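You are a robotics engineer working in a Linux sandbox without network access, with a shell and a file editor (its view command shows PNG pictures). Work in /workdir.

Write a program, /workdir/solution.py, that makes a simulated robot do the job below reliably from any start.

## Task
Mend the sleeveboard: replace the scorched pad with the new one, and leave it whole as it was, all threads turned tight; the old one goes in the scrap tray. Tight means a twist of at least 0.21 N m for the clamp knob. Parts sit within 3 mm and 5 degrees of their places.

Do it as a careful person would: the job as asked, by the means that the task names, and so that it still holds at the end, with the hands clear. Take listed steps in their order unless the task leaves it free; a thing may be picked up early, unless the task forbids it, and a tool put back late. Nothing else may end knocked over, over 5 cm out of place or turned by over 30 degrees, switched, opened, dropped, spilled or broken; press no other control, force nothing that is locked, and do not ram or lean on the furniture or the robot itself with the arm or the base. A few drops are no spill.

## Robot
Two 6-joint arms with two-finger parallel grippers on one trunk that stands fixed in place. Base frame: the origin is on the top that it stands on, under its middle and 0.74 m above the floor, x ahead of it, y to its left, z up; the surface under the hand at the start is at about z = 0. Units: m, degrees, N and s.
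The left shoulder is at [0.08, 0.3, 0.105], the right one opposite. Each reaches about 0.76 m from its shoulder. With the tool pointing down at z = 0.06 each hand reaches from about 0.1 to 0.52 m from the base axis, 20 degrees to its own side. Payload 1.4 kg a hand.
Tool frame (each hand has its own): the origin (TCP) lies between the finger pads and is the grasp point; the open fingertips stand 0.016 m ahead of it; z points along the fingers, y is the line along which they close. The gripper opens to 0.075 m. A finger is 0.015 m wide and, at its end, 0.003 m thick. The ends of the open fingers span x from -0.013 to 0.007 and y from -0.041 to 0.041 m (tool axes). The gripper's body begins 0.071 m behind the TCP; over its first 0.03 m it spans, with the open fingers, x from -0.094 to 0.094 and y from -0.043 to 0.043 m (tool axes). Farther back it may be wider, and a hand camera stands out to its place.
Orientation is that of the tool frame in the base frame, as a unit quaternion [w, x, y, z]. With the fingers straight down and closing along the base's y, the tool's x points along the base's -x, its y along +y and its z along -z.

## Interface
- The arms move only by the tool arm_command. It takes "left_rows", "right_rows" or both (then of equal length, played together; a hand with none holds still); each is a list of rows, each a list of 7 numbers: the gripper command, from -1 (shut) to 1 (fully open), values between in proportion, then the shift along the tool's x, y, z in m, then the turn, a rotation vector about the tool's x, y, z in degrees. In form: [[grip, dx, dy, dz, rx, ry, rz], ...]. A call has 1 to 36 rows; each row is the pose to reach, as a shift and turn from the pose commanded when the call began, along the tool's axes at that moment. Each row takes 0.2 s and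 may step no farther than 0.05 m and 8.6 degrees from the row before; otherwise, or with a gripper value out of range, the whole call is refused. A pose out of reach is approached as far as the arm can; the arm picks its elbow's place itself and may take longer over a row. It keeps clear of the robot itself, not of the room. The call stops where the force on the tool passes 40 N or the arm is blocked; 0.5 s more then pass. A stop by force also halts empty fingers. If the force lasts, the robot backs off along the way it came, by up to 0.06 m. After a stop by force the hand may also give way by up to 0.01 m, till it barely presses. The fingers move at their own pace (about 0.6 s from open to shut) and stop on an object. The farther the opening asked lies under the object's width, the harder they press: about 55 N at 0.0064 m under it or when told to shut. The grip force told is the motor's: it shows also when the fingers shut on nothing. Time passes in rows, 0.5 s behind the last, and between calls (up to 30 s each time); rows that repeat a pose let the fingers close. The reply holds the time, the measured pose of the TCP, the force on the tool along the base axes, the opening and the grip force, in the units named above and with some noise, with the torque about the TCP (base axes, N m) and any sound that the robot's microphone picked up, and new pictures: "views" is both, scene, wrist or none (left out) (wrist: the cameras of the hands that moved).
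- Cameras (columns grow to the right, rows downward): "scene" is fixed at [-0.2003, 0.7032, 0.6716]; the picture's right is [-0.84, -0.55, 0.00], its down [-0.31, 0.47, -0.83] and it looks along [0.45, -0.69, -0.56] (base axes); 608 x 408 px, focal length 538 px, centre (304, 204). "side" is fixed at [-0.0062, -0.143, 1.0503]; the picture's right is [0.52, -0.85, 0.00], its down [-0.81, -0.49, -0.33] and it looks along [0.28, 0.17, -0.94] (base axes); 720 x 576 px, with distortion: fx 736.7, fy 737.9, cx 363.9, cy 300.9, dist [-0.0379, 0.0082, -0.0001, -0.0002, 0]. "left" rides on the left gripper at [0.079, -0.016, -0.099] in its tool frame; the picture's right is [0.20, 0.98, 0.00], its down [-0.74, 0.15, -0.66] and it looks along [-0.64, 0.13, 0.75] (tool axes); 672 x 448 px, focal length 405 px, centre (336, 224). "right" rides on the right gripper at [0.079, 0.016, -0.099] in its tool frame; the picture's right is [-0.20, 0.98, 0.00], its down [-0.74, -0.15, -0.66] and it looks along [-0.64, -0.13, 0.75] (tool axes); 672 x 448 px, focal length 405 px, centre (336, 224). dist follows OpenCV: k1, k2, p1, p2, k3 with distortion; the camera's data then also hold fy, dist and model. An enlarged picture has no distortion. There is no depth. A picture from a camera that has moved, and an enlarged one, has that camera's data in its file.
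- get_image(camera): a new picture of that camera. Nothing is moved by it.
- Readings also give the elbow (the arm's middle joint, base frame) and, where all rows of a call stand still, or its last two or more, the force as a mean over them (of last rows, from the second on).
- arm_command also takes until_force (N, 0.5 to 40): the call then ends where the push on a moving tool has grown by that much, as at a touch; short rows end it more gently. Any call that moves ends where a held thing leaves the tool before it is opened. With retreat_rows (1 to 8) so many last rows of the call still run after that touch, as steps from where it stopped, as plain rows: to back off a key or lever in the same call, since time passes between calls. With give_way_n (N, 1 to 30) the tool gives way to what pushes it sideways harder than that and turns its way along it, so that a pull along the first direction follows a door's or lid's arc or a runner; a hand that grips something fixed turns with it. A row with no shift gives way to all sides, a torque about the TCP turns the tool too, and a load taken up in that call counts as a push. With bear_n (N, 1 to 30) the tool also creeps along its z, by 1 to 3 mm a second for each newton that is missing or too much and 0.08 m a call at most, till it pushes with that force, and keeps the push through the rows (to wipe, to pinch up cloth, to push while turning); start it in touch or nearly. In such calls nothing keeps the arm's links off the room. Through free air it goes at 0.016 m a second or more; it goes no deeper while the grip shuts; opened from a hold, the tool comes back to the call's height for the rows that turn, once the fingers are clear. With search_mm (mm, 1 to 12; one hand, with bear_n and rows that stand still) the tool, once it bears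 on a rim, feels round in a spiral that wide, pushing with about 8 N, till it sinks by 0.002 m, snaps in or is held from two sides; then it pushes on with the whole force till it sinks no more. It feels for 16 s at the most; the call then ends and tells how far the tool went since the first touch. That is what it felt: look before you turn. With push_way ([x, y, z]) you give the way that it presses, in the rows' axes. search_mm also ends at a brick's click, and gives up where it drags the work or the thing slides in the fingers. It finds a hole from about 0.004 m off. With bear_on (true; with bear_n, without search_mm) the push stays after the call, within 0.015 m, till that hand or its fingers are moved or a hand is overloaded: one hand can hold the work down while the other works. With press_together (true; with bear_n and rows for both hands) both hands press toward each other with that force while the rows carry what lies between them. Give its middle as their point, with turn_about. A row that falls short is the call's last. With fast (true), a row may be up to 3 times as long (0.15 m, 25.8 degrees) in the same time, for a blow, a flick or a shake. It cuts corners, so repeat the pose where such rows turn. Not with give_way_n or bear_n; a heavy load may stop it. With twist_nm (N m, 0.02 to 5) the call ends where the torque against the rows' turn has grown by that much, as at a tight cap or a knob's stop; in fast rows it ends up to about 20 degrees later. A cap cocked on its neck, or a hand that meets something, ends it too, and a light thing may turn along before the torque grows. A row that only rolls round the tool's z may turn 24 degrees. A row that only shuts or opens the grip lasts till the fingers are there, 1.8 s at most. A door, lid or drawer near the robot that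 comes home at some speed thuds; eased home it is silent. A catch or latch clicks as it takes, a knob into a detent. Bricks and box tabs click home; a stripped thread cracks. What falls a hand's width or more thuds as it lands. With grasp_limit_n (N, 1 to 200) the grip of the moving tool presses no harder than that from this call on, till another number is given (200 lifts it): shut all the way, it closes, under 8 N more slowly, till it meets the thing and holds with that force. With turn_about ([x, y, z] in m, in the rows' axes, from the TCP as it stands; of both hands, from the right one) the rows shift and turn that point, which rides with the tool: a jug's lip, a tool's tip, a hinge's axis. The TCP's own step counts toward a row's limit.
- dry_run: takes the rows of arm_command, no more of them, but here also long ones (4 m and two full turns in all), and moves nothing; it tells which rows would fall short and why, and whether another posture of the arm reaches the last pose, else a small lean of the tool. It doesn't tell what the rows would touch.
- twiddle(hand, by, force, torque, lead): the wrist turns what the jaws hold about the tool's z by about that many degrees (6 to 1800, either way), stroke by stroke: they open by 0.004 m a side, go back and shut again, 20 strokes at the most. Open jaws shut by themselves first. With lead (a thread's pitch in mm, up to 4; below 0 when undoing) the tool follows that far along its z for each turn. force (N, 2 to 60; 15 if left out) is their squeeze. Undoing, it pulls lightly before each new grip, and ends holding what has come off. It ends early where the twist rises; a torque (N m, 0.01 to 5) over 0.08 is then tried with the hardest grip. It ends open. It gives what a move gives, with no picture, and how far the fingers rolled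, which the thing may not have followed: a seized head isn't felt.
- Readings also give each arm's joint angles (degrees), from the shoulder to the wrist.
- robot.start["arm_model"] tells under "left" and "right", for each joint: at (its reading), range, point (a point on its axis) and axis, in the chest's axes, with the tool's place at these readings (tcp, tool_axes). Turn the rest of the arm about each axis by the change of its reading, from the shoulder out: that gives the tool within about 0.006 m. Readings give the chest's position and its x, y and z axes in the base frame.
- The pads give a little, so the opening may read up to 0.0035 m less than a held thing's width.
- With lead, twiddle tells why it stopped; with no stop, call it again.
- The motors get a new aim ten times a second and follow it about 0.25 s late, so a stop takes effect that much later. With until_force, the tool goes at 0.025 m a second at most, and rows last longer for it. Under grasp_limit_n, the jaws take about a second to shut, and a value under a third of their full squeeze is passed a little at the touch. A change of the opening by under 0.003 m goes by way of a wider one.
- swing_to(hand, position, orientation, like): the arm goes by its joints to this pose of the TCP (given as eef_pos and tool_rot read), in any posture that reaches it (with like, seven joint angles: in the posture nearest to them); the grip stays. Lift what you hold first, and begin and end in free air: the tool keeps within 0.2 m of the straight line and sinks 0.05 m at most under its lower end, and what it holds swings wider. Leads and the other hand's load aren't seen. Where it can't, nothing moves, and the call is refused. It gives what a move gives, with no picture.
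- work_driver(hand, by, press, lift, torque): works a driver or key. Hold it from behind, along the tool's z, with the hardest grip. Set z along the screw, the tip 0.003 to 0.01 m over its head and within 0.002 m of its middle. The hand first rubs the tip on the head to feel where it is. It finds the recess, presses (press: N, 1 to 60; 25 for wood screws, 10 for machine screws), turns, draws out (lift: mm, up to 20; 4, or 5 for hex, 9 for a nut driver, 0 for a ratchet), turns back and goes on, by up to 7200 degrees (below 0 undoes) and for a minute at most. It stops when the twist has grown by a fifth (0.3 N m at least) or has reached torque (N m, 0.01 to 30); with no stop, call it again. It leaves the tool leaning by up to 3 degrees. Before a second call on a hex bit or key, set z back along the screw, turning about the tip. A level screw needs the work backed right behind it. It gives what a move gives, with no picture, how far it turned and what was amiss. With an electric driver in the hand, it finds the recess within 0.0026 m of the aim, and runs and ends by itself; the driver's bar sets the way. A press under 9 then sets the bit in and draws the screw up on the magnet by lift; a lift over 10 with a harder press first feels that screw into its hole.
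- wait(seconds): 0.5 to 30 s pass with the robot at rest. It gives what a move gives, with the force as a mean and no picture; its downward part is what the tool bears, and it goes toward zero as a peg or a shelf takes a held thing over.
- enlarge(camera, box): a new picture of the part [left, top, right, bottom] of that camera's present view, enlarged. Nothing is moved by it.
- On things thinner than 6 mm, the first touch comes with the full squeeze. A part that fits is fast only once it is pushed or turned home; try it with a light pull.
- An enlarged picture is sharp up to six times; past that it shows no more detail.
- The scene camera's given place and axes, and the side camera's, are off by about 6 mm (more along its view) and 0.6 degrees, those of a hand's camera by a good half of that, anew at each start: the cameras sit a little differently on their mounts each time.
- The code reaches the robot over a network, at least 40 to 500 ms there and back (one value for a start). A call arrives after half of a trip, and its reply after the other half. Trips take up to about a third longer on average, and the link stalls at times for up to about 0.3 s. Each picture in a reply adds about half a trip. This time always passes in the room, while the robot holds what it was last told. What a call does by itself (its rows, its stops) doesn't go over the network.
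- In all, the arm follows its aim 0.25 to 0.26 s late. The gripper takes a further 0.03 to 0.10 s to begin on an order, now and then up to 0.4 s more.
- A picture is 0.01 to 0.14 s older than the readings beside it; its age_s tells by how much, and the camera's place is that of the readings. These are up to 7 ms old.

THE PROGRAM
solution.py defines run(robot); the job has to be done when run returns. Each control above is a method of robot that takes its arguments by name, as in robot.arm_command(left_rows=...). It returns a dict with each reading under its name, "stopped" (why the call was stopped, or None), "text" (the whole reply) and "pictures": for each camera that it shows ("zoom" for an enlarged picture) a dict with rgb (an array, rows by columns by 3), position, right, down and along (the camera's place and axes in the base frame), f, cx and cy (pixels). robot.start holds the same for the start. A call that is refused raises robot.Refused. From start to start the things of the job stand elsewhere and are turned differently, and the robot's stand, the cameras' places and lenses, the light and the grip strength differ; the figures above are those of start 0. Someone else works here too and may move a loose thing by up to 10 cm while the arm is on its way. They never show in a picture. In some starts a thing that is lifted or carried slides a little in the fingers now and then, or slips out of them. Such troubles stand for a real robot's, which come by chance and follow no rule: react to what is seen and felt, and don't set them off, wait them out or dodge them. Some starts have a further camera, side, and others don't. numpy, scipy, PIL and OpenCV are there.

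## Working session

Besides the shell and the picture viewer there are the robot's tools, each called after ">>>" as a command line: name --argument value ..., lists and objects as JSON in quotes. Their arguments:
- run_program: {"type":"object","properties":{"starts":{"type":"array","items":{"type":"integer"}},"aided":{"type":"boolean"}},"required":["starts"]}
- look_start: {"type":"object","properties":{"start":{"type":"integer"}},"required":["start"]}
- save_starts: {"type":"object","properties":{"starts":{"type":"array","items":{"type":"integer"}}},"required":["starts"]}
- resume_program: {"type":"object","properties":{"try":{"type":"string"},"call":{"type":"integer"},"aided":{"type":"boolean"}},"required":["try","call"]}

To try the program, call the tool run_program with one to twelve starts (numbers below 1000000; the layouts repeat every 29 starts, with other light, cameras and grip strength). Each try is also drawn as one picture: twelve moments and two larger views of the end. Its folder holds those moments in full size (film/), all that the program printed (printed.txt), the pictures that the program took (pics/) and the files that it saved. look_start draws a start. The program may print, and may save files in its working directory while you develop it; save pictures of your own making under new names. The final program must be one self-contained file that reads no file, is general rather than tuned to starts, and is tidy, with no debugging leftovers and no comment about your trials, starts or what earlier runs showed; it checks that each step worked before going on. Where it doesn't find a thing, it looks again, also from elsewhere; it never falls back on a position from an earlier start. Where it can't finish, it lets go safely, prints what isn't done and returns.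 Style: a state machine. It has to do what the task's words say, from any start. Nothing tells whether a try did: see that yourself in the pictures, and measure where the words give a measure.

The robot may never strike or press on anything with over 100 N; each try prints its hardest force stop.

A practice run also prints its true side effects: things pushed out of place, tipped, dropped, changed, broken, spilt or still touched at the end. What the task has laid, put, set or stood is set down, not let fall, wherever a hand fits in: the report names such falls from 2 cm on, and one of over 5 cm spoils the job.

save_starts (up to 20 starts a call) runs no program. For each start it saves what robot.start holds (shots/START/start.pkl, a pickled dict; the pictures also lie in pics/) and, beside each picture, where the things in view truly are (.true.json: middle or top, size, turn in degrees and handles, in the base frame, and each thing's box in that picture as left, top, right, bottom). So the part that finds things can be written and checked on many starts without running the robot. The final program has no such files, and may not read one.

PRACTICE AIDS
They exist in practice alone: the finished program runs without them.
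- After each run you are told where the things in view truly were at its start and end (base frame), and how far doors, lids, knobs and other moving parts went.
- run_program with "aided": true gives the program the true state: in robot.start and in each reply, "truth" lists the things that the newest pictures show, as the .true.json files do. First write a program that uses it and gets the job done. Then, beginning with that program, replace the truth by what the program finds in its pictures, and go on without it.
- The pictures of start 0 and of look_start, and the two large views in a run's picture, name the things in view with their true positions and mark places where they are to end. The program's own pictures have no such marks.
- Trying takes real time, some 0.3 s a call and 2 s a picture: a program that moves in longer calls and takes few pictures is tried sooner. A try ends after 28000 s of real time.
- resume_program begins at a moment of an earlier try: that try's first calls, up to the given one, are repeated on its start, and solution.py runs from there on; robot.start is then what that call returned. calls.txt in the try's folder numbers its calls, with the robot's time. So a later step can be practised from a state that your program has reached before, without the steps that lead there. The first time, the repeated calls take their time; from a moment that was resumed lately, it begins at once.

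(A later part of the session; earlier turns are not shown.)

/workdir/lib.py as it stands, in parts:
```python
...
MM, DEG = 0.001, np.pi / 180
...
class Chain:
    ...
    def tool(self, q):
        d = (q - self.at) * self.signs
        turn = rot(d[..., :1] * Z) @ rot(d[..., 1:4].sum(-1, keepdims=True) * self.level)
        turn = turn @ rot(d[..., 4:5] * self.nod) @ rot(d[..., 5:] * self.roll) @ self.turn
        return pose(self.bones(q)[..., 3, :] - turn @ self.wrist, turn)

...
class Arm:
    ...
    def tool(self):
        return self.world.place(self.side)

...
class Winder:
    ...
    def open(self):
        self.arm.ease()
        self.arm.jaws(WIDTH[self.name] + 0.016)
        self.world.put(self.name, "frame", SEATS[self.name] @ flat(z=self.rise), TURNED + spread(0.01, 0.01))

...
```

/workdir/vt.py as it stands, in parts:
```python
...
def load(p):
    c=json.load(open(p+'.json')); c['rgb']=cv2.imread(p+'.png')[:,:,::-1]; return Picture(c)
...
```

```bash
cd /workdir && cat > t23.py <<'EOF'
import devtail,pickle,glob,sys
from lib import *
np.set_printoptions(linewidth=220,precision=2,suppress=True)
run=sys.argv[1];side=sys.argv[2];S=[s for s in pickle.load(open(run+'/sends.pkl','rb')) if s['side']==side];ch=pickle.load(open(run+'/obs.pkl','rb'))[1][side]
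def tau(s):
    q=s['q'];T=ch.tool(q+np.eye(7,6,-1)*1e-6);Jm=np.c_[T[1:,:3,3]-T[0,:3,3],Rotation.from_matrix(T[1:,:3,:3]@T[0,:3,:3].T).as_rotvec()]/1e-6
    return -Jm@np.r_[s['F'],s['T']]
TA=np.array([tau(s) for s in S]);L=np.array([s['aim']-s['q'] for s in S])/DEG
for j in range(6):
    d=np.diff(L[:,j]),np.diff(TA[:,j]);k=np.polyfit(*d,1)[0];print(j+1,'k %.2f Nm/deg'%k,'resid deg: diff %.2f abs %.2f'%((d[1]/k-d[0]).std(),(TA[:,j]/k-L[:,j]).std()))
K=np.array([np.polyfit(np.diff(L[:,j]),np.diff(TA[:,j]),1)[0] for j in range(6)])
for s,l,t in list(zip(S,L,TA))[int(sys.argv[3]):][:int(sys.argv[4])]: print(s['call'],'%-9s'%[c for c in s['caller'] if c not in('play','send','g')][-1],len(s['aims']),'d',(s['q']-s['q0'])/DEG,'lag',l,'tau',t/K)
EOF
python3 t23.py runs/015_start8 left -34 34; grep -h "tray" runs/015_start0/printed.txt | head -12 | cut -c1-150; grep '!!' runs/015_start*/printed.txt | cut -c1-60
```

```text
1 k 0.69 Nm/deg resid deg: diff 0.40 abs 0.29
2 k -0.01 Nm/deg resid deg: diff 64.34 abs 55.43
3 k 1.31 Nm/deg resid deg: diff 0.63 abs 0.47
4 k -0.05 Nm/deg resid deg: diff 13.32 abs 10.11
5 k 0.07 Nm/deg resid deg: diff 2.76 abs 1.96
6 k 0.05 Nm/deg resid deg: diff 2.47 abs 1.79
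339 jaws      1 d [-0.06  0.08  0.15  0.   -0.03 -0.07] lag [ 0.39 -0.64  0.44 -0.37  0.5   0.34] tau [-0.11 -5.87  0.37 -6.03  0.39  1.81]
340 straight  10 d [ -0.54   0.05 -10.74  10.03   0.08  -0.28] lag [-0.04  0.51 -1.11  1.24  0.39 -0.24] tau [-0.22 62.84 -0.77  6.75  3.7  -2.49]
343 travel    36 d [-64.35  10.16   0.9  -14.25  -1.55 122.75] lag [-0.33  0.5  -0.03 -0.11 -0.42  0.35] tau [-0.41 12.34 -0.62 12.2   0.23  3.97]
344 travel    2 d [-1.02  1.21  4.69 -1.67  3.44  3.05] lag [-0.32  0.28  0.28 -0.38 -0.47  0.34] tau [-0.59 -3.36 -0.28  7.55  1.82  2.52]
349 straight  1 d [ 0.38 -0.11  0.05 -0.13 -0.43  0.3 ] lag [ 0.35 -0.98  0.3  -0.33 -0.96  0.34] tau [  0.61   2.26   1.27 -28.38  -2.86  -6.76]
350 straight  1 d [ 0.11 -0.32  0.18 -0.14 -0.36 -0.04] lag [ 0.26 -1.09  0.11  0.37 -1.08  0.38] tau [  0.27  37.     0.39 -13.6   -3.13  -1.63]
351 straight  3 d [-0.5   1.15  3.84 -4.99 -0.    0.15] lag [-0.27  0.24  0.37 -0.45 -1.2   0.25] tau [  0.02 -15.44   0.17  -1.76  -0.85  -0.05]
352 straight  3 d [ 0.45  0.42  0.99 -1.32 -0.07 -0.12] lag [ 0.29  0.2   0.41 -0.52 -1.13 -0.43] tau [  1.09 -80.96   1.01 -13.86  -4.98  -2.9 ]
353 straight  3 d [-0.6   0.43  1.34 -1.68  0.09 -0.28] lag [-0.06  0.21  0.04 -0.23 -0.42 -0.16] tau [-0.53 44.38 -0.19 -0.15  1.38 -0.65]
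354 straight  2 d [ 0.43  0.38  0.75 -1.25  0.23  0.27] lag [ 0.45  0.29  0.24 -0.38 -0.62  0.27] tau [  0.24 -26.56   0.53  -8.05  -1.41  -2.74]
355 straight  3 d [ 0.26  0.5   0.71 -1.19 -0.16 -0.06] lag [ 0.19  0.3   0.43 -0.59 -1.22 -0.39] tau [ -0.09 -16.85   0.     1.97  -0.86   0.29]
356 straight  3 d [-0.35  0.2   0.67 -0.87 -0.   -0.03] lag [-0.41  0.62  0.64 -1.11 -1.2  -0.38] tau [ -0.21 -99.84   0.31   4.33  -1.74  -1.19]
357 ease      1 d [-0.05 -0.08  0.05 -0.04 -0.09 -0.05] lag [-0.09  0.2   0.14 -0.19 -0.51 -0.14] tau [ -0.31 -91.71   0.93  -9.06  -0.54  -3.56]
358 jaws      1 d [-0.03 -0.05  0.03  0.44 -0.03 -0.03] lag [-0.06  0.25  0.11 -0.63 -0.48 -0.11] tau [  -0.18 -112.62    0.38    0.08    1.8    -0.73]
359 straight  7 d [ 0.   -3.57 -7.41 10.53 -0.22  0.01] lag [-0.02 -0.6  -0.9   0.68 -0.26 -0.08] tau [ -0.04  -2.66   0.63 -15.22   0.33  -3.67]
362 jaws      1 d [ 0.03  0.04 -0.58  0.7   0.02  0.03] lag [-0.05 -0.55 -0.4   0.13 -0.26 -0.11] tau [-0.17 54.18 -0.45  3.77 -0.99  0.69]
363 travel    14 d [ -59.2   -11.52   15.67    4.92    6.74 -115.09] lag [ 0.11 -0.71  0.62 -0.34 -0.31  0.03] tau [ -0.52 -27.79   0.8  -11.79   2.55  -0.11]
364 straight  1 d [ 0.4  -0.14  0.64 -0.02  0.33  0.12] lag [ 0.63 -0.57  0.59 -0.29  0.31  0.29] tau [  0.08 -31.09   0.56  -6.36  -1.76   2.14]
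365 straight  1 d [0.41 0.07 0.22 0.26 0.58 0.01] lag [0.5  0.32 0.33 0.47 0.36 0.23] tau [ 0.48 -6.73 -0.09  2.23 -2.4   0.39]
366 straight  1 d [-0.21  0.02 -0.56 -0.13  0.13  0.02] lag [-0.15  0.38 -0.6  -0.42  0.28 -0.05] tau [ 0.02 37.17 -0.83 12.65  2.6  -1.48]
367 straight  1 d [-0.29 -0.05  0.85 -0.4  -0.19 -0.07] lag [-0.11  0.49  0.04 -0.09 -0.32 -0.06] tau [ -0.09 -11.38  -0.1    5.91   1.23  -1.4 ]
368 straight  1 d [-0.09  0.21 -0.48  0.57  0.36 -0.01] lag [ 0.01  0.39 -0.66  0.22  0.1  -0.06] tau [ 0.1  40.03 -0.71  7.23  2.79 -3.11]
369 straight  1 d [ 0.79 -0.09 -0.26  0.   -0.19  0.14] lag [ 0.18 -0.72 -0.47 -0.34 -0.39 -0.2 ] tau [ -0.06  10.01   0.46 -11.85  -1.75   2.47]
372 straight  3 d [-1.03  0.93  3.36 -4.52  0.1  -0.41] lag [ 0.06  0.68  0.28 -0.4   0.33  0.09] tau [ -0.23 -38.16   0.3    2.26   0.15  -0.04]
373 straight  3 d [ 0.37  0.82  0.93 -1.19  0.26  0.05] lag [ 0.32  0.56  0.3  -0.45  0.26  0.37] tau [  0.02 -35.19   0.09   6.15  -0.05  -0.17]
374 straight  3 d [ 0.01  0.58  0.9  -1.31 -0.15  0.  ] lag [ 0.2   0.54  0.34 -0.66 -0.32  0.34] tau [ -0.17 -26.25   0.23   0.34   0.02   1.19]
375 straight  3 d [ 0.02  0.78  0.96 -1.68  0.24  0.04] lag [ 0.17  0.37  0.28 -0.51  0.14  0.28] tau [ -0.08 -25.07  -0.2   11.78   0.78  -0.43]
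376 straight  2 d [-0.02  0.56  0.92 -1.69 -0.42 -0.07] lag [ 0.18  0.44  0.24 -0.36 -0.17  0.31] tau [  0.01 -31.29   0.3    0.37  -1.58   0.57]
377 straight  2 d [ 0.07  0.63  0.71 -1.44  0.38  0.09] lag [ 0.08  0.5   0.37 -0.46  0.15  0.2 ] tau [ -0.07 -37.52   0.25   1.98   0.34   0.34]
378 jaws      1 d [-0.14  0.21 -0.13  0.16 -0.05 -0.02] lag [ 0.22  0.29  0.5  -0.62  0.21  0.23] tau [  0.17 -46.97  -0.     4.46  -1.96  -0.29]
379 straight  10 d [ 0.36 -4.18 -7.22 11.28 -0.06  0.24] lag [ 0.17 -0.87 -0.72  0.78  0.23  0.25] tau [ 0.06 79.22 -0.41 -6.9   1.64  1.14]
382 travel    36 d [ 77.81 -29.27  -6.05   8.12 -13.45 122.8 ] lag [ 0.18  0.16  0.3  -0.26 -0.72  0.32] tau [ 0.25 26.11 -0.66  7.76 -4.78  1.32]
383 travel    4 d [ 9.97 11.24  1.6   2.02 -6.43  9.95] lag [ 0.52  0.07  0.39  0.09 -0.74  0.73] tau [ 0.1  -5.68 -0.07  0.65 -2.45  1.56]
384 straight  1 d [ 0.57 -0.17  0.14  0.42  0.04  0.52] lag [ 0.29 -0.64  0.34  0.02 -0.8   0.61] tau [ 0.39 29.62  0.04 -7.54 -3.09 -0.76]
[62 143s]   track side tray True 0.99/157 0.99/157 moved 7.0mm 1.4deg  0.3s
[62 143s]   find tray True  cpu 1.6
[67 150s]   track right tray True 0.75/110 0.76/111 moved 20.7mm 3.9deg err 2.2 60.1 -0.2 yaw 0.2 tilt 0.1/0 0.6s
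[67 150s]   track scene tray True 0.59/26 0.59/26 moved 67.2mm 2.6deg err 1.5 57.3 -0.2 yaw 0.3 tilt 0.1/0 0.2s
[67 150s]   track side tray True 0.64/100 0.71/95 moved 14.8mm 0.4deg err 3.6 43.4 -0.2 yaw -0.0 tilt 0.1/0 0.3s
[67 150s]   find tray True err 3.6 43.4 -0.2 yaw -0.0 tilt 0.1/0 cpu 3.3
[70 157s]   track right tray True 0.76/96 0.77/96 moved 2.7mm 0.2deg err 2.5 44.1 -0.1 yaw -0.0 tilt 0.1/0 0.4s
[349 614s]   track right tray True 0.89/59 0.88/59 moved 3.1mm 0.3deg err 2.3 54.1 0.5 yaw 0.1 tilt 0.0/0 0.2s
    self.hands.lay(arm, inv(tray) @ self.hands.destination(arm, goal), "tray")
runs/015_start22/printed.txt:[248 474s]    !! None clock: 47
```

```bash
cd /workdir; wc -l src/*.py; ls
```

```text
   14 src/00_head.py
  212 src/10_geom.py
  205 src/20_vision.py
   58 src/30_chain.py
  108 src/40_world.py
  151 src/50_arm.py
  249 src/60_eyes.py
  269 src/70_plan.py
  197 src/80_hands.py
   88 src/85_knobs.py
  134 src/88_job.py
 1685 total
__pycache__
build.sh
calfit.pkl
dev.py
devtail.py
g1.py
g2.py
geo.py
kin.py
lib.py
mont.py
o1.txt
o2.txt
pics
pv.py
runs
shots
solution.py
src
start0
t1.py
t10.py
t11.py
t12.py
t13.py
t14.py
t15.py
t16.py
t17.py
t18.py
t19.py
t2.py
t20.py
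t21.py
t22.py
t23.py
t3.py
t4.py
t5.py
t6.py
t7.py
t8.py
t9.py
tools_truth.py
view
vt.py
```

```bash
cd /workdir; cat src/00_head.py src/10_geom.py src/20_vision.py
```

```text
"""Mend the sleeveboard: swap the scorched pad for the new one and clamp it down again.

Every part is found by fitting its outline to the camera pictures. The same fits calibrate the arms, whose motors
tell the place of the hand only roughly. A state machine (class Job) takes the board apart and builds it up again;
each state checks its result and names the state that follows.
"""
import itertools
from functools import partial

import cv2
import numpy as np
from scipy.spatial import ConvexHull
from scipy.spatial.transform import Rotation


# ---------------------------------------------------------------- poses (4 x 4 matrices, or stacks of them)

X, Y, Z = np.eye(3)
MM, DEG = 0.001, np.pi / 180


def rot(vector):
    vector = np.asarray(vector, float)
    return Rotation.from_rotvec(vector.reshape(-1, 3)).as_matrix().reshape(*vector.shape, 3)


def pose(place=(0, 0, 0), turn=np.eye(3)):
    T = np.zeros(np.broadcast_shapes(np.shape(place)[:-1], np.shape(turn)[:-2]) + (4, 4))
    T[..., :3, :3], T[..., :3, 3], T[..., 3, 3] = turn, place, 1
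    return T


def flat(x=0.0, y=0.0, z=0.0, yaw=0.0):
    return pose(np.stack(np.broadcast_arrays(x, y, z), -1), rot(np.multiply.outer(yaw, Z)))


def inv(T):
    back = np.swapaxes(T[..., :3, :3], -1, -2)
    return pose(-(back @ T[..., :3, 3:])[..., 0], back)


def twist(v):
    """The pose for a shift and a rotation vector."""
    return pose(v[..., :3], rot(v[..., 3:]))


def untwist(T):
    return np.concatenate([T[..., :3, 3], Rotation.from_matrix(T[..., :3, :3]).as_rotvec()], -1)


def adjoint(T):
    """Takes small twists from the frame T to the frame in which T is given."""
    A = np.kron(np.eye(2), T[:3, :3])
    A[:3, 3:] = np.cross(T[:3, 3], T[:3, :3].T).T
    return A


def carry(T, points):
    moved = np.asarray(points) @ np.swapaxes(T[..., :3, :3], -1, -2)
    return moved + (T[..., None, :3, 3] if T.ndim > 2 else T[:3, 3])


def shifted(T, by):
    return pose(T[..., :3, 3] + by, T[..., :3, :3])


def yaw_of(T):
    return np.arctan2(T[..., 1, 0], T[..., 0, 0])


def tilt_of(T):
    return np.arccos(np.clip(T[2, 2], -1, 1))


def wrap(angle):
    return (angle + np.pi) % (2 * np.pi) - np.pi


def unit(v):
    return v / (np.linalg.norm(v, axis=-1, keepdims=True) + 1e-12)


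def spread(shift, turn):
    """A twist's covariance from standard deviations in mm and degrees, each one number or one an axis."""
    return np.diag(np.r_[np.ones(3) * shift * MM, np.ones(3) * turn * DEG] ** 2)


# ---------------------------------------------------------------- the shapes of the things

STUDS = (0.07, 0.13)
STUD_TOP, WOOD_TOP, PAD_TOP, PLATE_TOP = 0.120, 0.085, 0.101, 0.113
HOLE = 0.03
PITCH = 0.00125
TRAY_FLOOR = 0.004

# Each paint as log brightness, log red / green and log blue / green, compared with the table.
PAINTS = {"table": (0, 0, 0), "green": (-0.7, -0.1, -0.05), "wood": (-0.1, 0.25, -0.38), "cream": (0.05, 0.1, -0.3),
          "blue": (-0.15, -0.3, 0.2), "red": (-0.45, 0.85, 0.0), "black": (-1.0, 0, 0), "metal": (0, 0, 0)}
PAINT_NAMES = list(PAINTS)
OUTLINE, CREASE, MARK = range(3)


def arc(x, y, a, b, start, end, n):
    t = np.linspace(start, end, n) * DEG
    return np.c_[x + a * np.cos(t), y + b * np.sin(t)]


def disc(x, r, n=24):
    return arc(x, 0, r, r, 0, 360, n + 1)[:-1]


def slab(x0, x1, half, r):
    corners = [(x1 - r, half - r), (x0 + r, half - r), (x0 + r, r - half), (x1 - r, r - half)]
    return np.vstack([arc(x, y, r, r, 90 * k, 90 * k + 90, 5) for k, (x, y) in enumerate(corners)])


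def tongue(x0, x1, half, nose, r):
    c, s = arc(0, 0, 1, 1, 0, 180, 33).T
    tip = np.c_[x0 + nose * (1 - np.abs(s) ** 0.812), half * np.sign(c) * np.abs(c) ** 0.894]
    return np.vstack([arc(x1 - r, half - r, r, r, 0, 90, 3), tip, arc(x1 - r, r - half, r, r, 270, 360, 3)])


class Shape:
    """Convex solids, which hide what lies behind them, and points on their edges, which are sought in pictures."""

    def __init__(self):
        self.planes, self.paints, self.corners = [], [], []
        self.edges = np.zeros((0, 9))

    def solid(self, corners, paint):
        self.planes.append(np.unique(ConvexHull(corners).equations.round(7), axis=0))
        self.paints.append(PAINT_NAMES.index(paint))
        self.corners.append(corners)
        return self

    def add(self, other, T):
        points, along, solids = carry(T, other.edges[:, :3]), other.edges[:, 3:6] @ T[:3, :3].T, other.edges[:, 6]
        self.edges = np.vstack([self.edges, np.c_[points, along, solids + len(self.planes), other.edges[:, 7:]]])
        self.planes += [planes @ inv(T) for planes in other.planes]
        self.corners += [carry(T, corners) for corners in other.corners]
        self.paints += other.paints
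        return self

    def line(self, points, kind, step, bevel=0.0):
        """Edge points of the last solid, as rows of place, direction, solid, kind and bevel."""
        points = np.asarray(points, float)
        run = np.r_[0, np.cumsum(np.linalg.norm(np.diff(points, axis=0), axis=1))]
        n = max(1, round(run[-1] / step))
        at = (np.arange(n) + 0.5) * run[-1] / n
        along = lambda s: np.column_stack([np.interp(s, run, points[:, k]) for k in range(3)])
        tags = np.tile([len(self.planes) - 1, kind, bevel], (n, 1))
        self.edges = np.vstack([self.edges, np.c_[along(at), unit(along(at + step / 4) - along(at - step / 4)), tags]])
        return self

    def ring(self, outline, z, kind, step, bevel=0.0):
        return self.line(np.c_[np.vstack([outline, outline[:1]]), np.full(len(outline) + 1, z)], kind, step, bevel)

    def prism(self, outline, z0, z1, paint, step, top=OUTLINE, bevel=0.0, foot=True):
        self.solid(np.vstack([np.c_[outline, np.full(len(outline), z)] for z in (z0, z1)]), paint)
        self.ring(outline, z1, top, step, bevel)
        return self.ring(outline, z0, OUTLINE, step, bevel) if foot else self

    def holes(self, radius, z):
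        for x in (-HOLE, HOLE):
            self.ring(disc(x, radius), z, MARK, 0.002)
        return self


def frame_shape():
    shape = Shape().prism(slab(-0.1601, 0.1601, 0.0451, 0.015), 0, 0.013, "green", 0.006, bevel=0.0048)
    shape.prism(slab(0.0507, 0.1495, 0.0192, 0.003), 0.013, 0.0713, "wood", 0.006)
    shape.prism(tongue(-0.1435, 0.1541, 0.0227, 0.165, 0.004), 0.0713, WOOD_TOP, "wood", 0.004, bevel=0.0012)
    for x in STUDS:
        shape.prism(disc(x, 0.004, 16), WOOD_TOP, 0.1185, "metal", 0.002, foot=False)
        for side in (-0.004, 0.004):
            shape.line([(x, side, 0.110), (x, side, 0.118)], OUTLINE, 0.003)
        shape.prism(disc(x, 0.003, 16), 0.1185, STUD_TOP, "metal", 0.002, top=CREASE, foot=False)
    return shape


def pad_shape(paint):
    """The origin of a pad, as of the plate, lies on its underside, midway between the holes."""
    outline = tongue(-0.25, 0.0552, 0.0281, 0.17, 0.004)
    return Shape().prism(outline, 0, 0.016, paint, 0.004, CREASE, bevel=0.0005).holes(0.0047, 0.016)


def plate_shape():
    return Shape().prism(slab(-0.0519, 0.0519, 0.0219, 0.006), 0, 0.012, "metal", 0.003, CREASE, 0.0004).holes(0.0047, 0.012)


def knob_shape():
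    shape = Shape().prism(disc(0, 0.016), 0, 0.0107, "black", 0.002, bevel=0.0012)
    shape.prism(disc(0, 0.0153), 0.0107, 0.0147, "black", 0.002, foot=False)
    return shape.prism(disc(0, 0.009), 0.0147, 0.0178, "black", 0.002, foot=False)


FINGER = np.array([(5.2, 0, 15.9), (5.2, 2.9, 15.9), (5.7, 7.4, -11.4), (5.6, 21.6, -45), (5.6, 28, -70), (5.6, 0, -70),
                   (-7, 0, 15.5), (-54.9, 2.8, -38), (-75, 4, -70), (-33.7, 0.8, -16), (-55, 28, -70)]) * MM


def fingers_shape(opening):
    """Both fingers and the gripper's body, in the tool frame."""
    shape = Shape()
    for side in (-1, 1):
        v = (FINGER + Y * opening / 2) * (1, side, 1)
        root = v[0] + Z * (v[2, 2] - v[0, 2])
        shape.solid(np.vstack([v[[0, 1, 2, 6, 9]], root]), "black")
        shape.line(v[[0, 1, 2]], OUTLINE, 0.001).line(v[[0, 6, 9]], OUTLINE, 0.001)
        shape.solid(np.vstack([v[[2, 3, 4, 5, 7, 8, 9, 10]], root]), "black")
        shape.line(v[[2, 3]], OUTLINE, 0.002).line(v[[9, 7]], OUTLINE, 0.002)
    return shape.solid(np.array([(x, y, z) for x in (-0.094, 0.02) for y in (-0.05, 0.05) for z in (-0.1, -0.071)]), "black")


def hollow_tray():
    shape = Shape().prism(slab(-0.178, 0.178, 0.052, 0.012), 0, TRAY_FLOOR, "red", 0.1)
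    for x0, x1, y0, y1 in ((-0.176, 0.176, 0.05, 0.054), (0.176, 0.18, -0.05, 0.05)):
        for side in (-1, 1):
            shape.solid(np.array([(side * x, side * y, z) for x in (x0, x1) for y in (y0, y1) for z in (0, 0.0245)]), "red")
    return shape


KNOBS = ("first knob", "second knob")
SHAPES = {"frame": frame_shape(), "old pad": pad_shape("cream"), "new pad": pad_shape("blue"), "plate": plate_shape(),
          "tray": Shape().prism(slab(-0.18, 0.18, 0.0543, 0.012), 0, 0.0245, "red", 0.006, bevel=0.0035),
          **dict.fromkeys(KNOBS, knob_shape())}
BODIES = {**SHAPES, "tray": hollow_tray()}


# ---------------------------------------------------------------- fitting shapes to pictures

SCATTER = np.array([0.3, 0.07, 0.08])


def paint_contrasts():
    """For each pair of paints, the colour weights that give 1 across an edge between them; 0 if they look alike."""
    colours = np.array(list(PAINTS.values()))
    weights = np.zeros((len(colours), len(colours), 3))
    for i, inner in enumerate(colours):
        for j, outer in enumerate(colours):
            shiny = "metal" in (PAINT_NAMES[i], PAINT_NAMES[j])
            step = (outer - inner) / SCATTER * (0.6 if shiny else 1, 1, 1)
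            if np.linalg.norm(step) > 1.95:
                weights[i, j] = step / SCATTER / (step @ ((outer - inner) / SCATTER))
    return weights


CONTRAST = paint_contrasts()
ANY_CONTRAST = np.array([2.5, 3.0, 3.0])


class Picture:
    """A camera picture without distortion, with the camera's pose as the robot tells it."""

    def __init__(self, data):
        rgb = np.ascontiguousarray(data["rgb"])
        self.f, self.centre = float(data["f"]), np.array([data["cx"], data["cy"]]) - 0.5
        if data.get("dist") is not None:
            lens = lambda fy: np.array([[self.f, 0, self.centre[0]], [0, fy, self.centre[1]], [0, 0, 1]])
            rgb = cv2.undistort(rgb, lens(data.get("fy", self.f)), np.asarray(data["dist"], float), None, lens(self.f))
        axes = Rotation.from_matrix(np.array([data[k] for k in ("right", "down", "along")]).T).as_matrix()
        self.told = pose(data["position"], axes)
        self.rgb = rgb.astype(np.float32)
        self.size = np.array(rgb.shape[1::-1])
        logs = np.log(self.rgb + 0.1 * np.percentile(self.rgb, 75) + 2)
        self.colour = np.dstack([logs.mean(2), logs[..., 0] - logs[..., 1], logs[..., 2] - logs[..., 1]]).astype(np.float32)

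    def pixels(self, points):
        return points[..., :2] / np.maximum(points[..., 2:], 1e-3) * self.f + self.centre

    def rays(self, pixels):
        return np.concatenate([(pixels - self.centre) / self.f, np.ones_like(pixels[..., :1])], -1)

    def shows(self, pixels, margin=3):
        return np.all((pixels > margin) & (pixels < self.size - 1 - margin), axis=-1)

    def slopes(self, blur):
        """The colour's steps along the columns and the rows, after blurring."""
        soft = cv2.GaussianBlur(self.colour, (0, 0), blur)
        return [cv2.Sobel(soft, -1, dx, 1 - dx, scale=blur * 2.5 / 8) for dx in (1, 0)]


def sample(image, pixels):
    pixels = pixels.astype(np.float32)
    return cv2.remap(image, pixels[..., 0], pixels[..., 1], cv2.INTER_LINEAR, borderMode=cv2.BORDER_REPLICATE)


def cast(rays, scene):
    """What each ray from the camera meets first: depth, thing, solid and paint. The scene lists (shape, pose)."""
    depth = np.full(len(rays), np.inf)
    hit = np.tile([-1, -1, 0], (len(rays), 1))
    for thing, (shape, T) in enumerate(scene):
        eye, way = inv(T)[:3, 3], rays @ T[:3, :3]
        for solid, planes in enumerate(shape.planes):
            rate = way @ planes[:, :3].T
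            t = -(planes[:, :3] @ eye + planes[:, 3]) / np.where(np.abs(rate) < 1e-12, 1e-12, rate)
            enter, leave = np.where(rate < 0, t, 0).max(1), np.where(rate >= 0, t, np.inf).min(1)
            first = (enter < leave) & (enter < depth) & (enter > 0)
            depth[first], hit[first] = enter[first], (thing, solid, shape.paints[solid])
    return depth, hit[:, 0], hit[:, 1], hit[:, 2]


class Edges:
    """The edge points of a shape that a picture should show, and how they move with a twist of the shape."""

    def __init__(self, picture, shape, T, others, margin=4.0):
        rows = shape.edges
        points, along = carry(T, rows[:, :3]), rows[:, 3:6] @ T[:3, :3].T
        pixels = picture.pixels(points)
        keep = picture.shows(pixels) & (points[:, 2] > 0.03)
        rows, points, along, pixels = rows[keep], points[keep], along[keep], pixels[keep]
        across = unit(np.cross(points, along))
        normal = unit(across[:, :2])
        n, own, kind = len(rows), rows[:, 6].astype(int), rows[:, 7]
        probes = pixels + np.array([-1.5, 1.5, -margin, margin])[:, None, None] * normal
        depth, thing, solid, paint = (a.reshape(4, n) for a in cast(picture.rays(probes.reshape(-1, 2)), [(shape, T), *others]))
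        mine = (thing == 0) & (solid == own)
        inner = np.array(shape.paints)[own]
        outer = np.where(mine[0], paint[1], paint[0])
        hidden = ((depth < points[:, 2] - 0.004 - 2 * margin * points[:, 2] / picture.f) & ~mine).any(0)
        outline = (mine[0] != mine[1]) & (outer != inner) | (mine[0] != mine[1]) & (inner == PAINT_NAMES.index("metal"))
        within = mine[0] & mine[1] & (kind != OUTLINE) & (points @ T[:3, 2] < 0)
        keep = ~hidden & (outline & (kind != MARK) | within)
        normal = normal * np.where(mine[0], 1, -1)[:, None]
        upright = np.abs(across @ T[:3, 2])
        bevel = rows[:, 8] * (upright + np.sqrt(np.maximum(0, 1 - upright ** 2)) - 1) * picture.f / points[:, 2]
        weights = np.where(outline[:, None], CONTRAST[inner, outer], 0)
        self.pixels, self.normal = (pixels - bevel[:, None] * normal)[keep], normal[keep]
        self.weights, self.rows, points = weights[keep], rows[keep], points[keep]
        self.signed = self.weights.any(1)
        self.n = len(points)
        lens = np.zeros((self.n, 2, 3))
        lens[:, 0, 0] = lens[:, 1, 1] = 1
        lens[:, :, 2] = -points[:, :2] / points[:, 2:]
        shift = lens @ T[:3, :3] * (picture.f / points[:, 2])[:, None, None]
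        self.flow = np.concatenate([shift, np.cross(self.rows[:, None, :3], shift)], 2)
        self.rate = np.einsum("ni,nij->nj", self.normal, self.flow)

    def response(self, steps):
        """How much the colour steps (point, try, colour) look like the expected edges; about 1 for a full one."""
        return np.where(self.signed[:, None], np.maximum(0, np.einsum("ntc,nc->nt", steps, self.weights)),
                        np.linalg.norm(steps * ANY_CONTRAST, axis=2))

    def rate_twists(self, slopes, twists):
        pixels = self.pixels[:, None] + np.swapaxes(self.flow @ twists.T, 1, 2)
        steps = sum(sample(slopes[k], pixels) * self.normal[:, None, None, k] for k in (0, 1))
        return saturate(self.response(steps), 0.4).mean(0)

    def candidates(self, picture, reach):
        """Edges in the picture along each point's normal: their offsets in pixels and their strengths."""
        offsets = np.arange(-reach - 3, reach + 3.1, 0.5)
        side = self.normal[:, ::-1] * (1, -1)
        lines = self.pixels[:, None] + offsets[:, None] * self.normal[:, None]
        kernel = np.arange(-7, 8) * np.exp(-0.5 * (np.arange(-7, 8) / 2.0) ** 2)
        kernel = (kernel / kernel[8:].sum()).astype(np.float32)[None]

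        def steps(image):
            profile = sum(sample(image, lines + k * side[:, None]) for k in (-1.2, 0, 1.2)) / 3
            return cv2.filter2D(profile, -1, kernel, borderType=cv2.BORDER_REPLICATE)

        response = self.response(steps(picture.colour))
        mid = response[:, 1:-1]
        peak = (mid > response[:, :-2]) & (mid >= response[:, 2:]) & (np.abs(offsets[1:-1]) <= reach)
        best = np.argsort(-(mid * peak), axis=1)[:, :4]
        strength = np.take_along_axis(mid * peak, best, 1)
        plain = np.linalg.norm(steps(picture.rgb), axis=2)
        window = np.clip(best[..., None] + 1 + np.arange(-3, 4), 0, len(offsets) - 1)
        mass = np.take_along_axis(plain[:, None], window, 2) ** 4 + 1e-9
        where = (offsets[window] * mass).sum(2) / mass.sum(2)
        return where, saturate(strength, 0.25) * (0.3 + 0.7 * strength / (strength[:, :1] + 1e-9))


def saturate(response, half):
    return response ** 2 / (response ** 2 + half ** 2)


class Fit:
    """A pose in the camera's frame, the information that the picture gave on it, and the share of edges found."""

    def __init__(self, T, information=None, pull=None, share=0.0, n=0):
        self.T, self.information, self.pull, self.share, self.n = T, information, pull, share, n


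def refine(picture, shape, T, guess, cov, others, schedule):
    """Draws the shape to the nearest edges, more narrowly from round to round."""
    prior = np.linalg.inv(cov)
    for widths in schedule:
        edges = Edges(picture, shape, T, others)
        if edges.n < 12:
            return Fit(T)
        where, strength = edges.candidates(picture, 2.5 * widths[0] + 1)
        trust = min(1.0, 60 / edges.n)
        away, step = untwist(inv(guess) @ T), np.zeros(6)
        for width in np.repeat(widths, 3):
            miss = where - (edges.rate @ step)[:, None]
            like = strength * np.exp(-0.5 * (miss / width) ** 2)
            weight = like / (like.sum(1, keepdims=True) + 0.15)
            scale = trust / max(0.6, 0.6 * width) ** 2
            information = scale * (edges.rate.T * weight.sum(1)) @ edges.rate
            pull = scale * edges.rate.T @ (weight * where).sum(1)
            step = np.linalg.solve(information + prior, pull - prior @ away)
        T = T @ twist(step)
    miss = where - (edges.rate @ step)[:, None]
    share = np.minimum(1, 1.5 * strength * np.exp(-0.5 * (miss / 1.2) ** 2)).max(1).mean()
    fit = Fit(T, information, pull - information @ step, share, edges.n)
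    fit.edges, fit.miss, fit.weight = edges, miss, weight
    return fit


def fit_shape(picture, shape, guess, cov, others=()):
    """The pose of a shape near a guess with that covariance: a random search, then the best tries are refined."""
    edges = Edges(picture, shape, guess, others, margin=8.0)
    if edges.n < 12:
        return Fit(guess)
    random = np.random.default_rng(0)
    root = np.linalg.cholesky(cov)
    doubt = np.sqrt(np.mean(np.sum((edges.rate @ root) ** 2, axis=1)))
    starts = [np.zeros(6)]
    if doubt > 1.5:
        tries = random.normal(size=(int(np.clip(30 * doubt ** 2, 300, 3000)), 6)) * 1.3
        for blur in (np.clip(doubt / 4, 2, 5), 2.5, 1.5):
            score = edges.rate_twists(picture.slopes(blur), tries @ root.T) - 0.002 * (tries ** 2).sum(1)
            best = tries[np.argsort(-score)[:40]]
            nudge = np.linalg.inv(np.eye(6) + (edges.rate @ root).T @ (edges.rate @ root) / edges.n / (0.7 * blur) ** 2)
            tries = np.vstack([best, np.repeat(best, 20, 0) + random.normal(size=(800, 6)) @ np.linalg.cholesky(nudge).T * 0.6])
        starts = []
        for v in best @ root.T:
            if len(starts) < 3 and all(np.sqrt(np.mean((edges.rate @ (v - s)) ** 2)) > 3 for s in starts):
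                starts.append(v)
    fits = [refine(picture, shape, guess @ twist(v), guess, cov, others, [(3, 2), (2, 1.3), (1.3, 0.9)]) for v in starts]
    strain = lambda fit: np.sum(np.linalg.solve(root, untwist(inv(guess) @ fit.T)) ** 2)
    return max(fits, key=lambda fit: fit.share * min(1, fit.n / edges.n) ** 0.5 - 0.003 * strain(fit))
```

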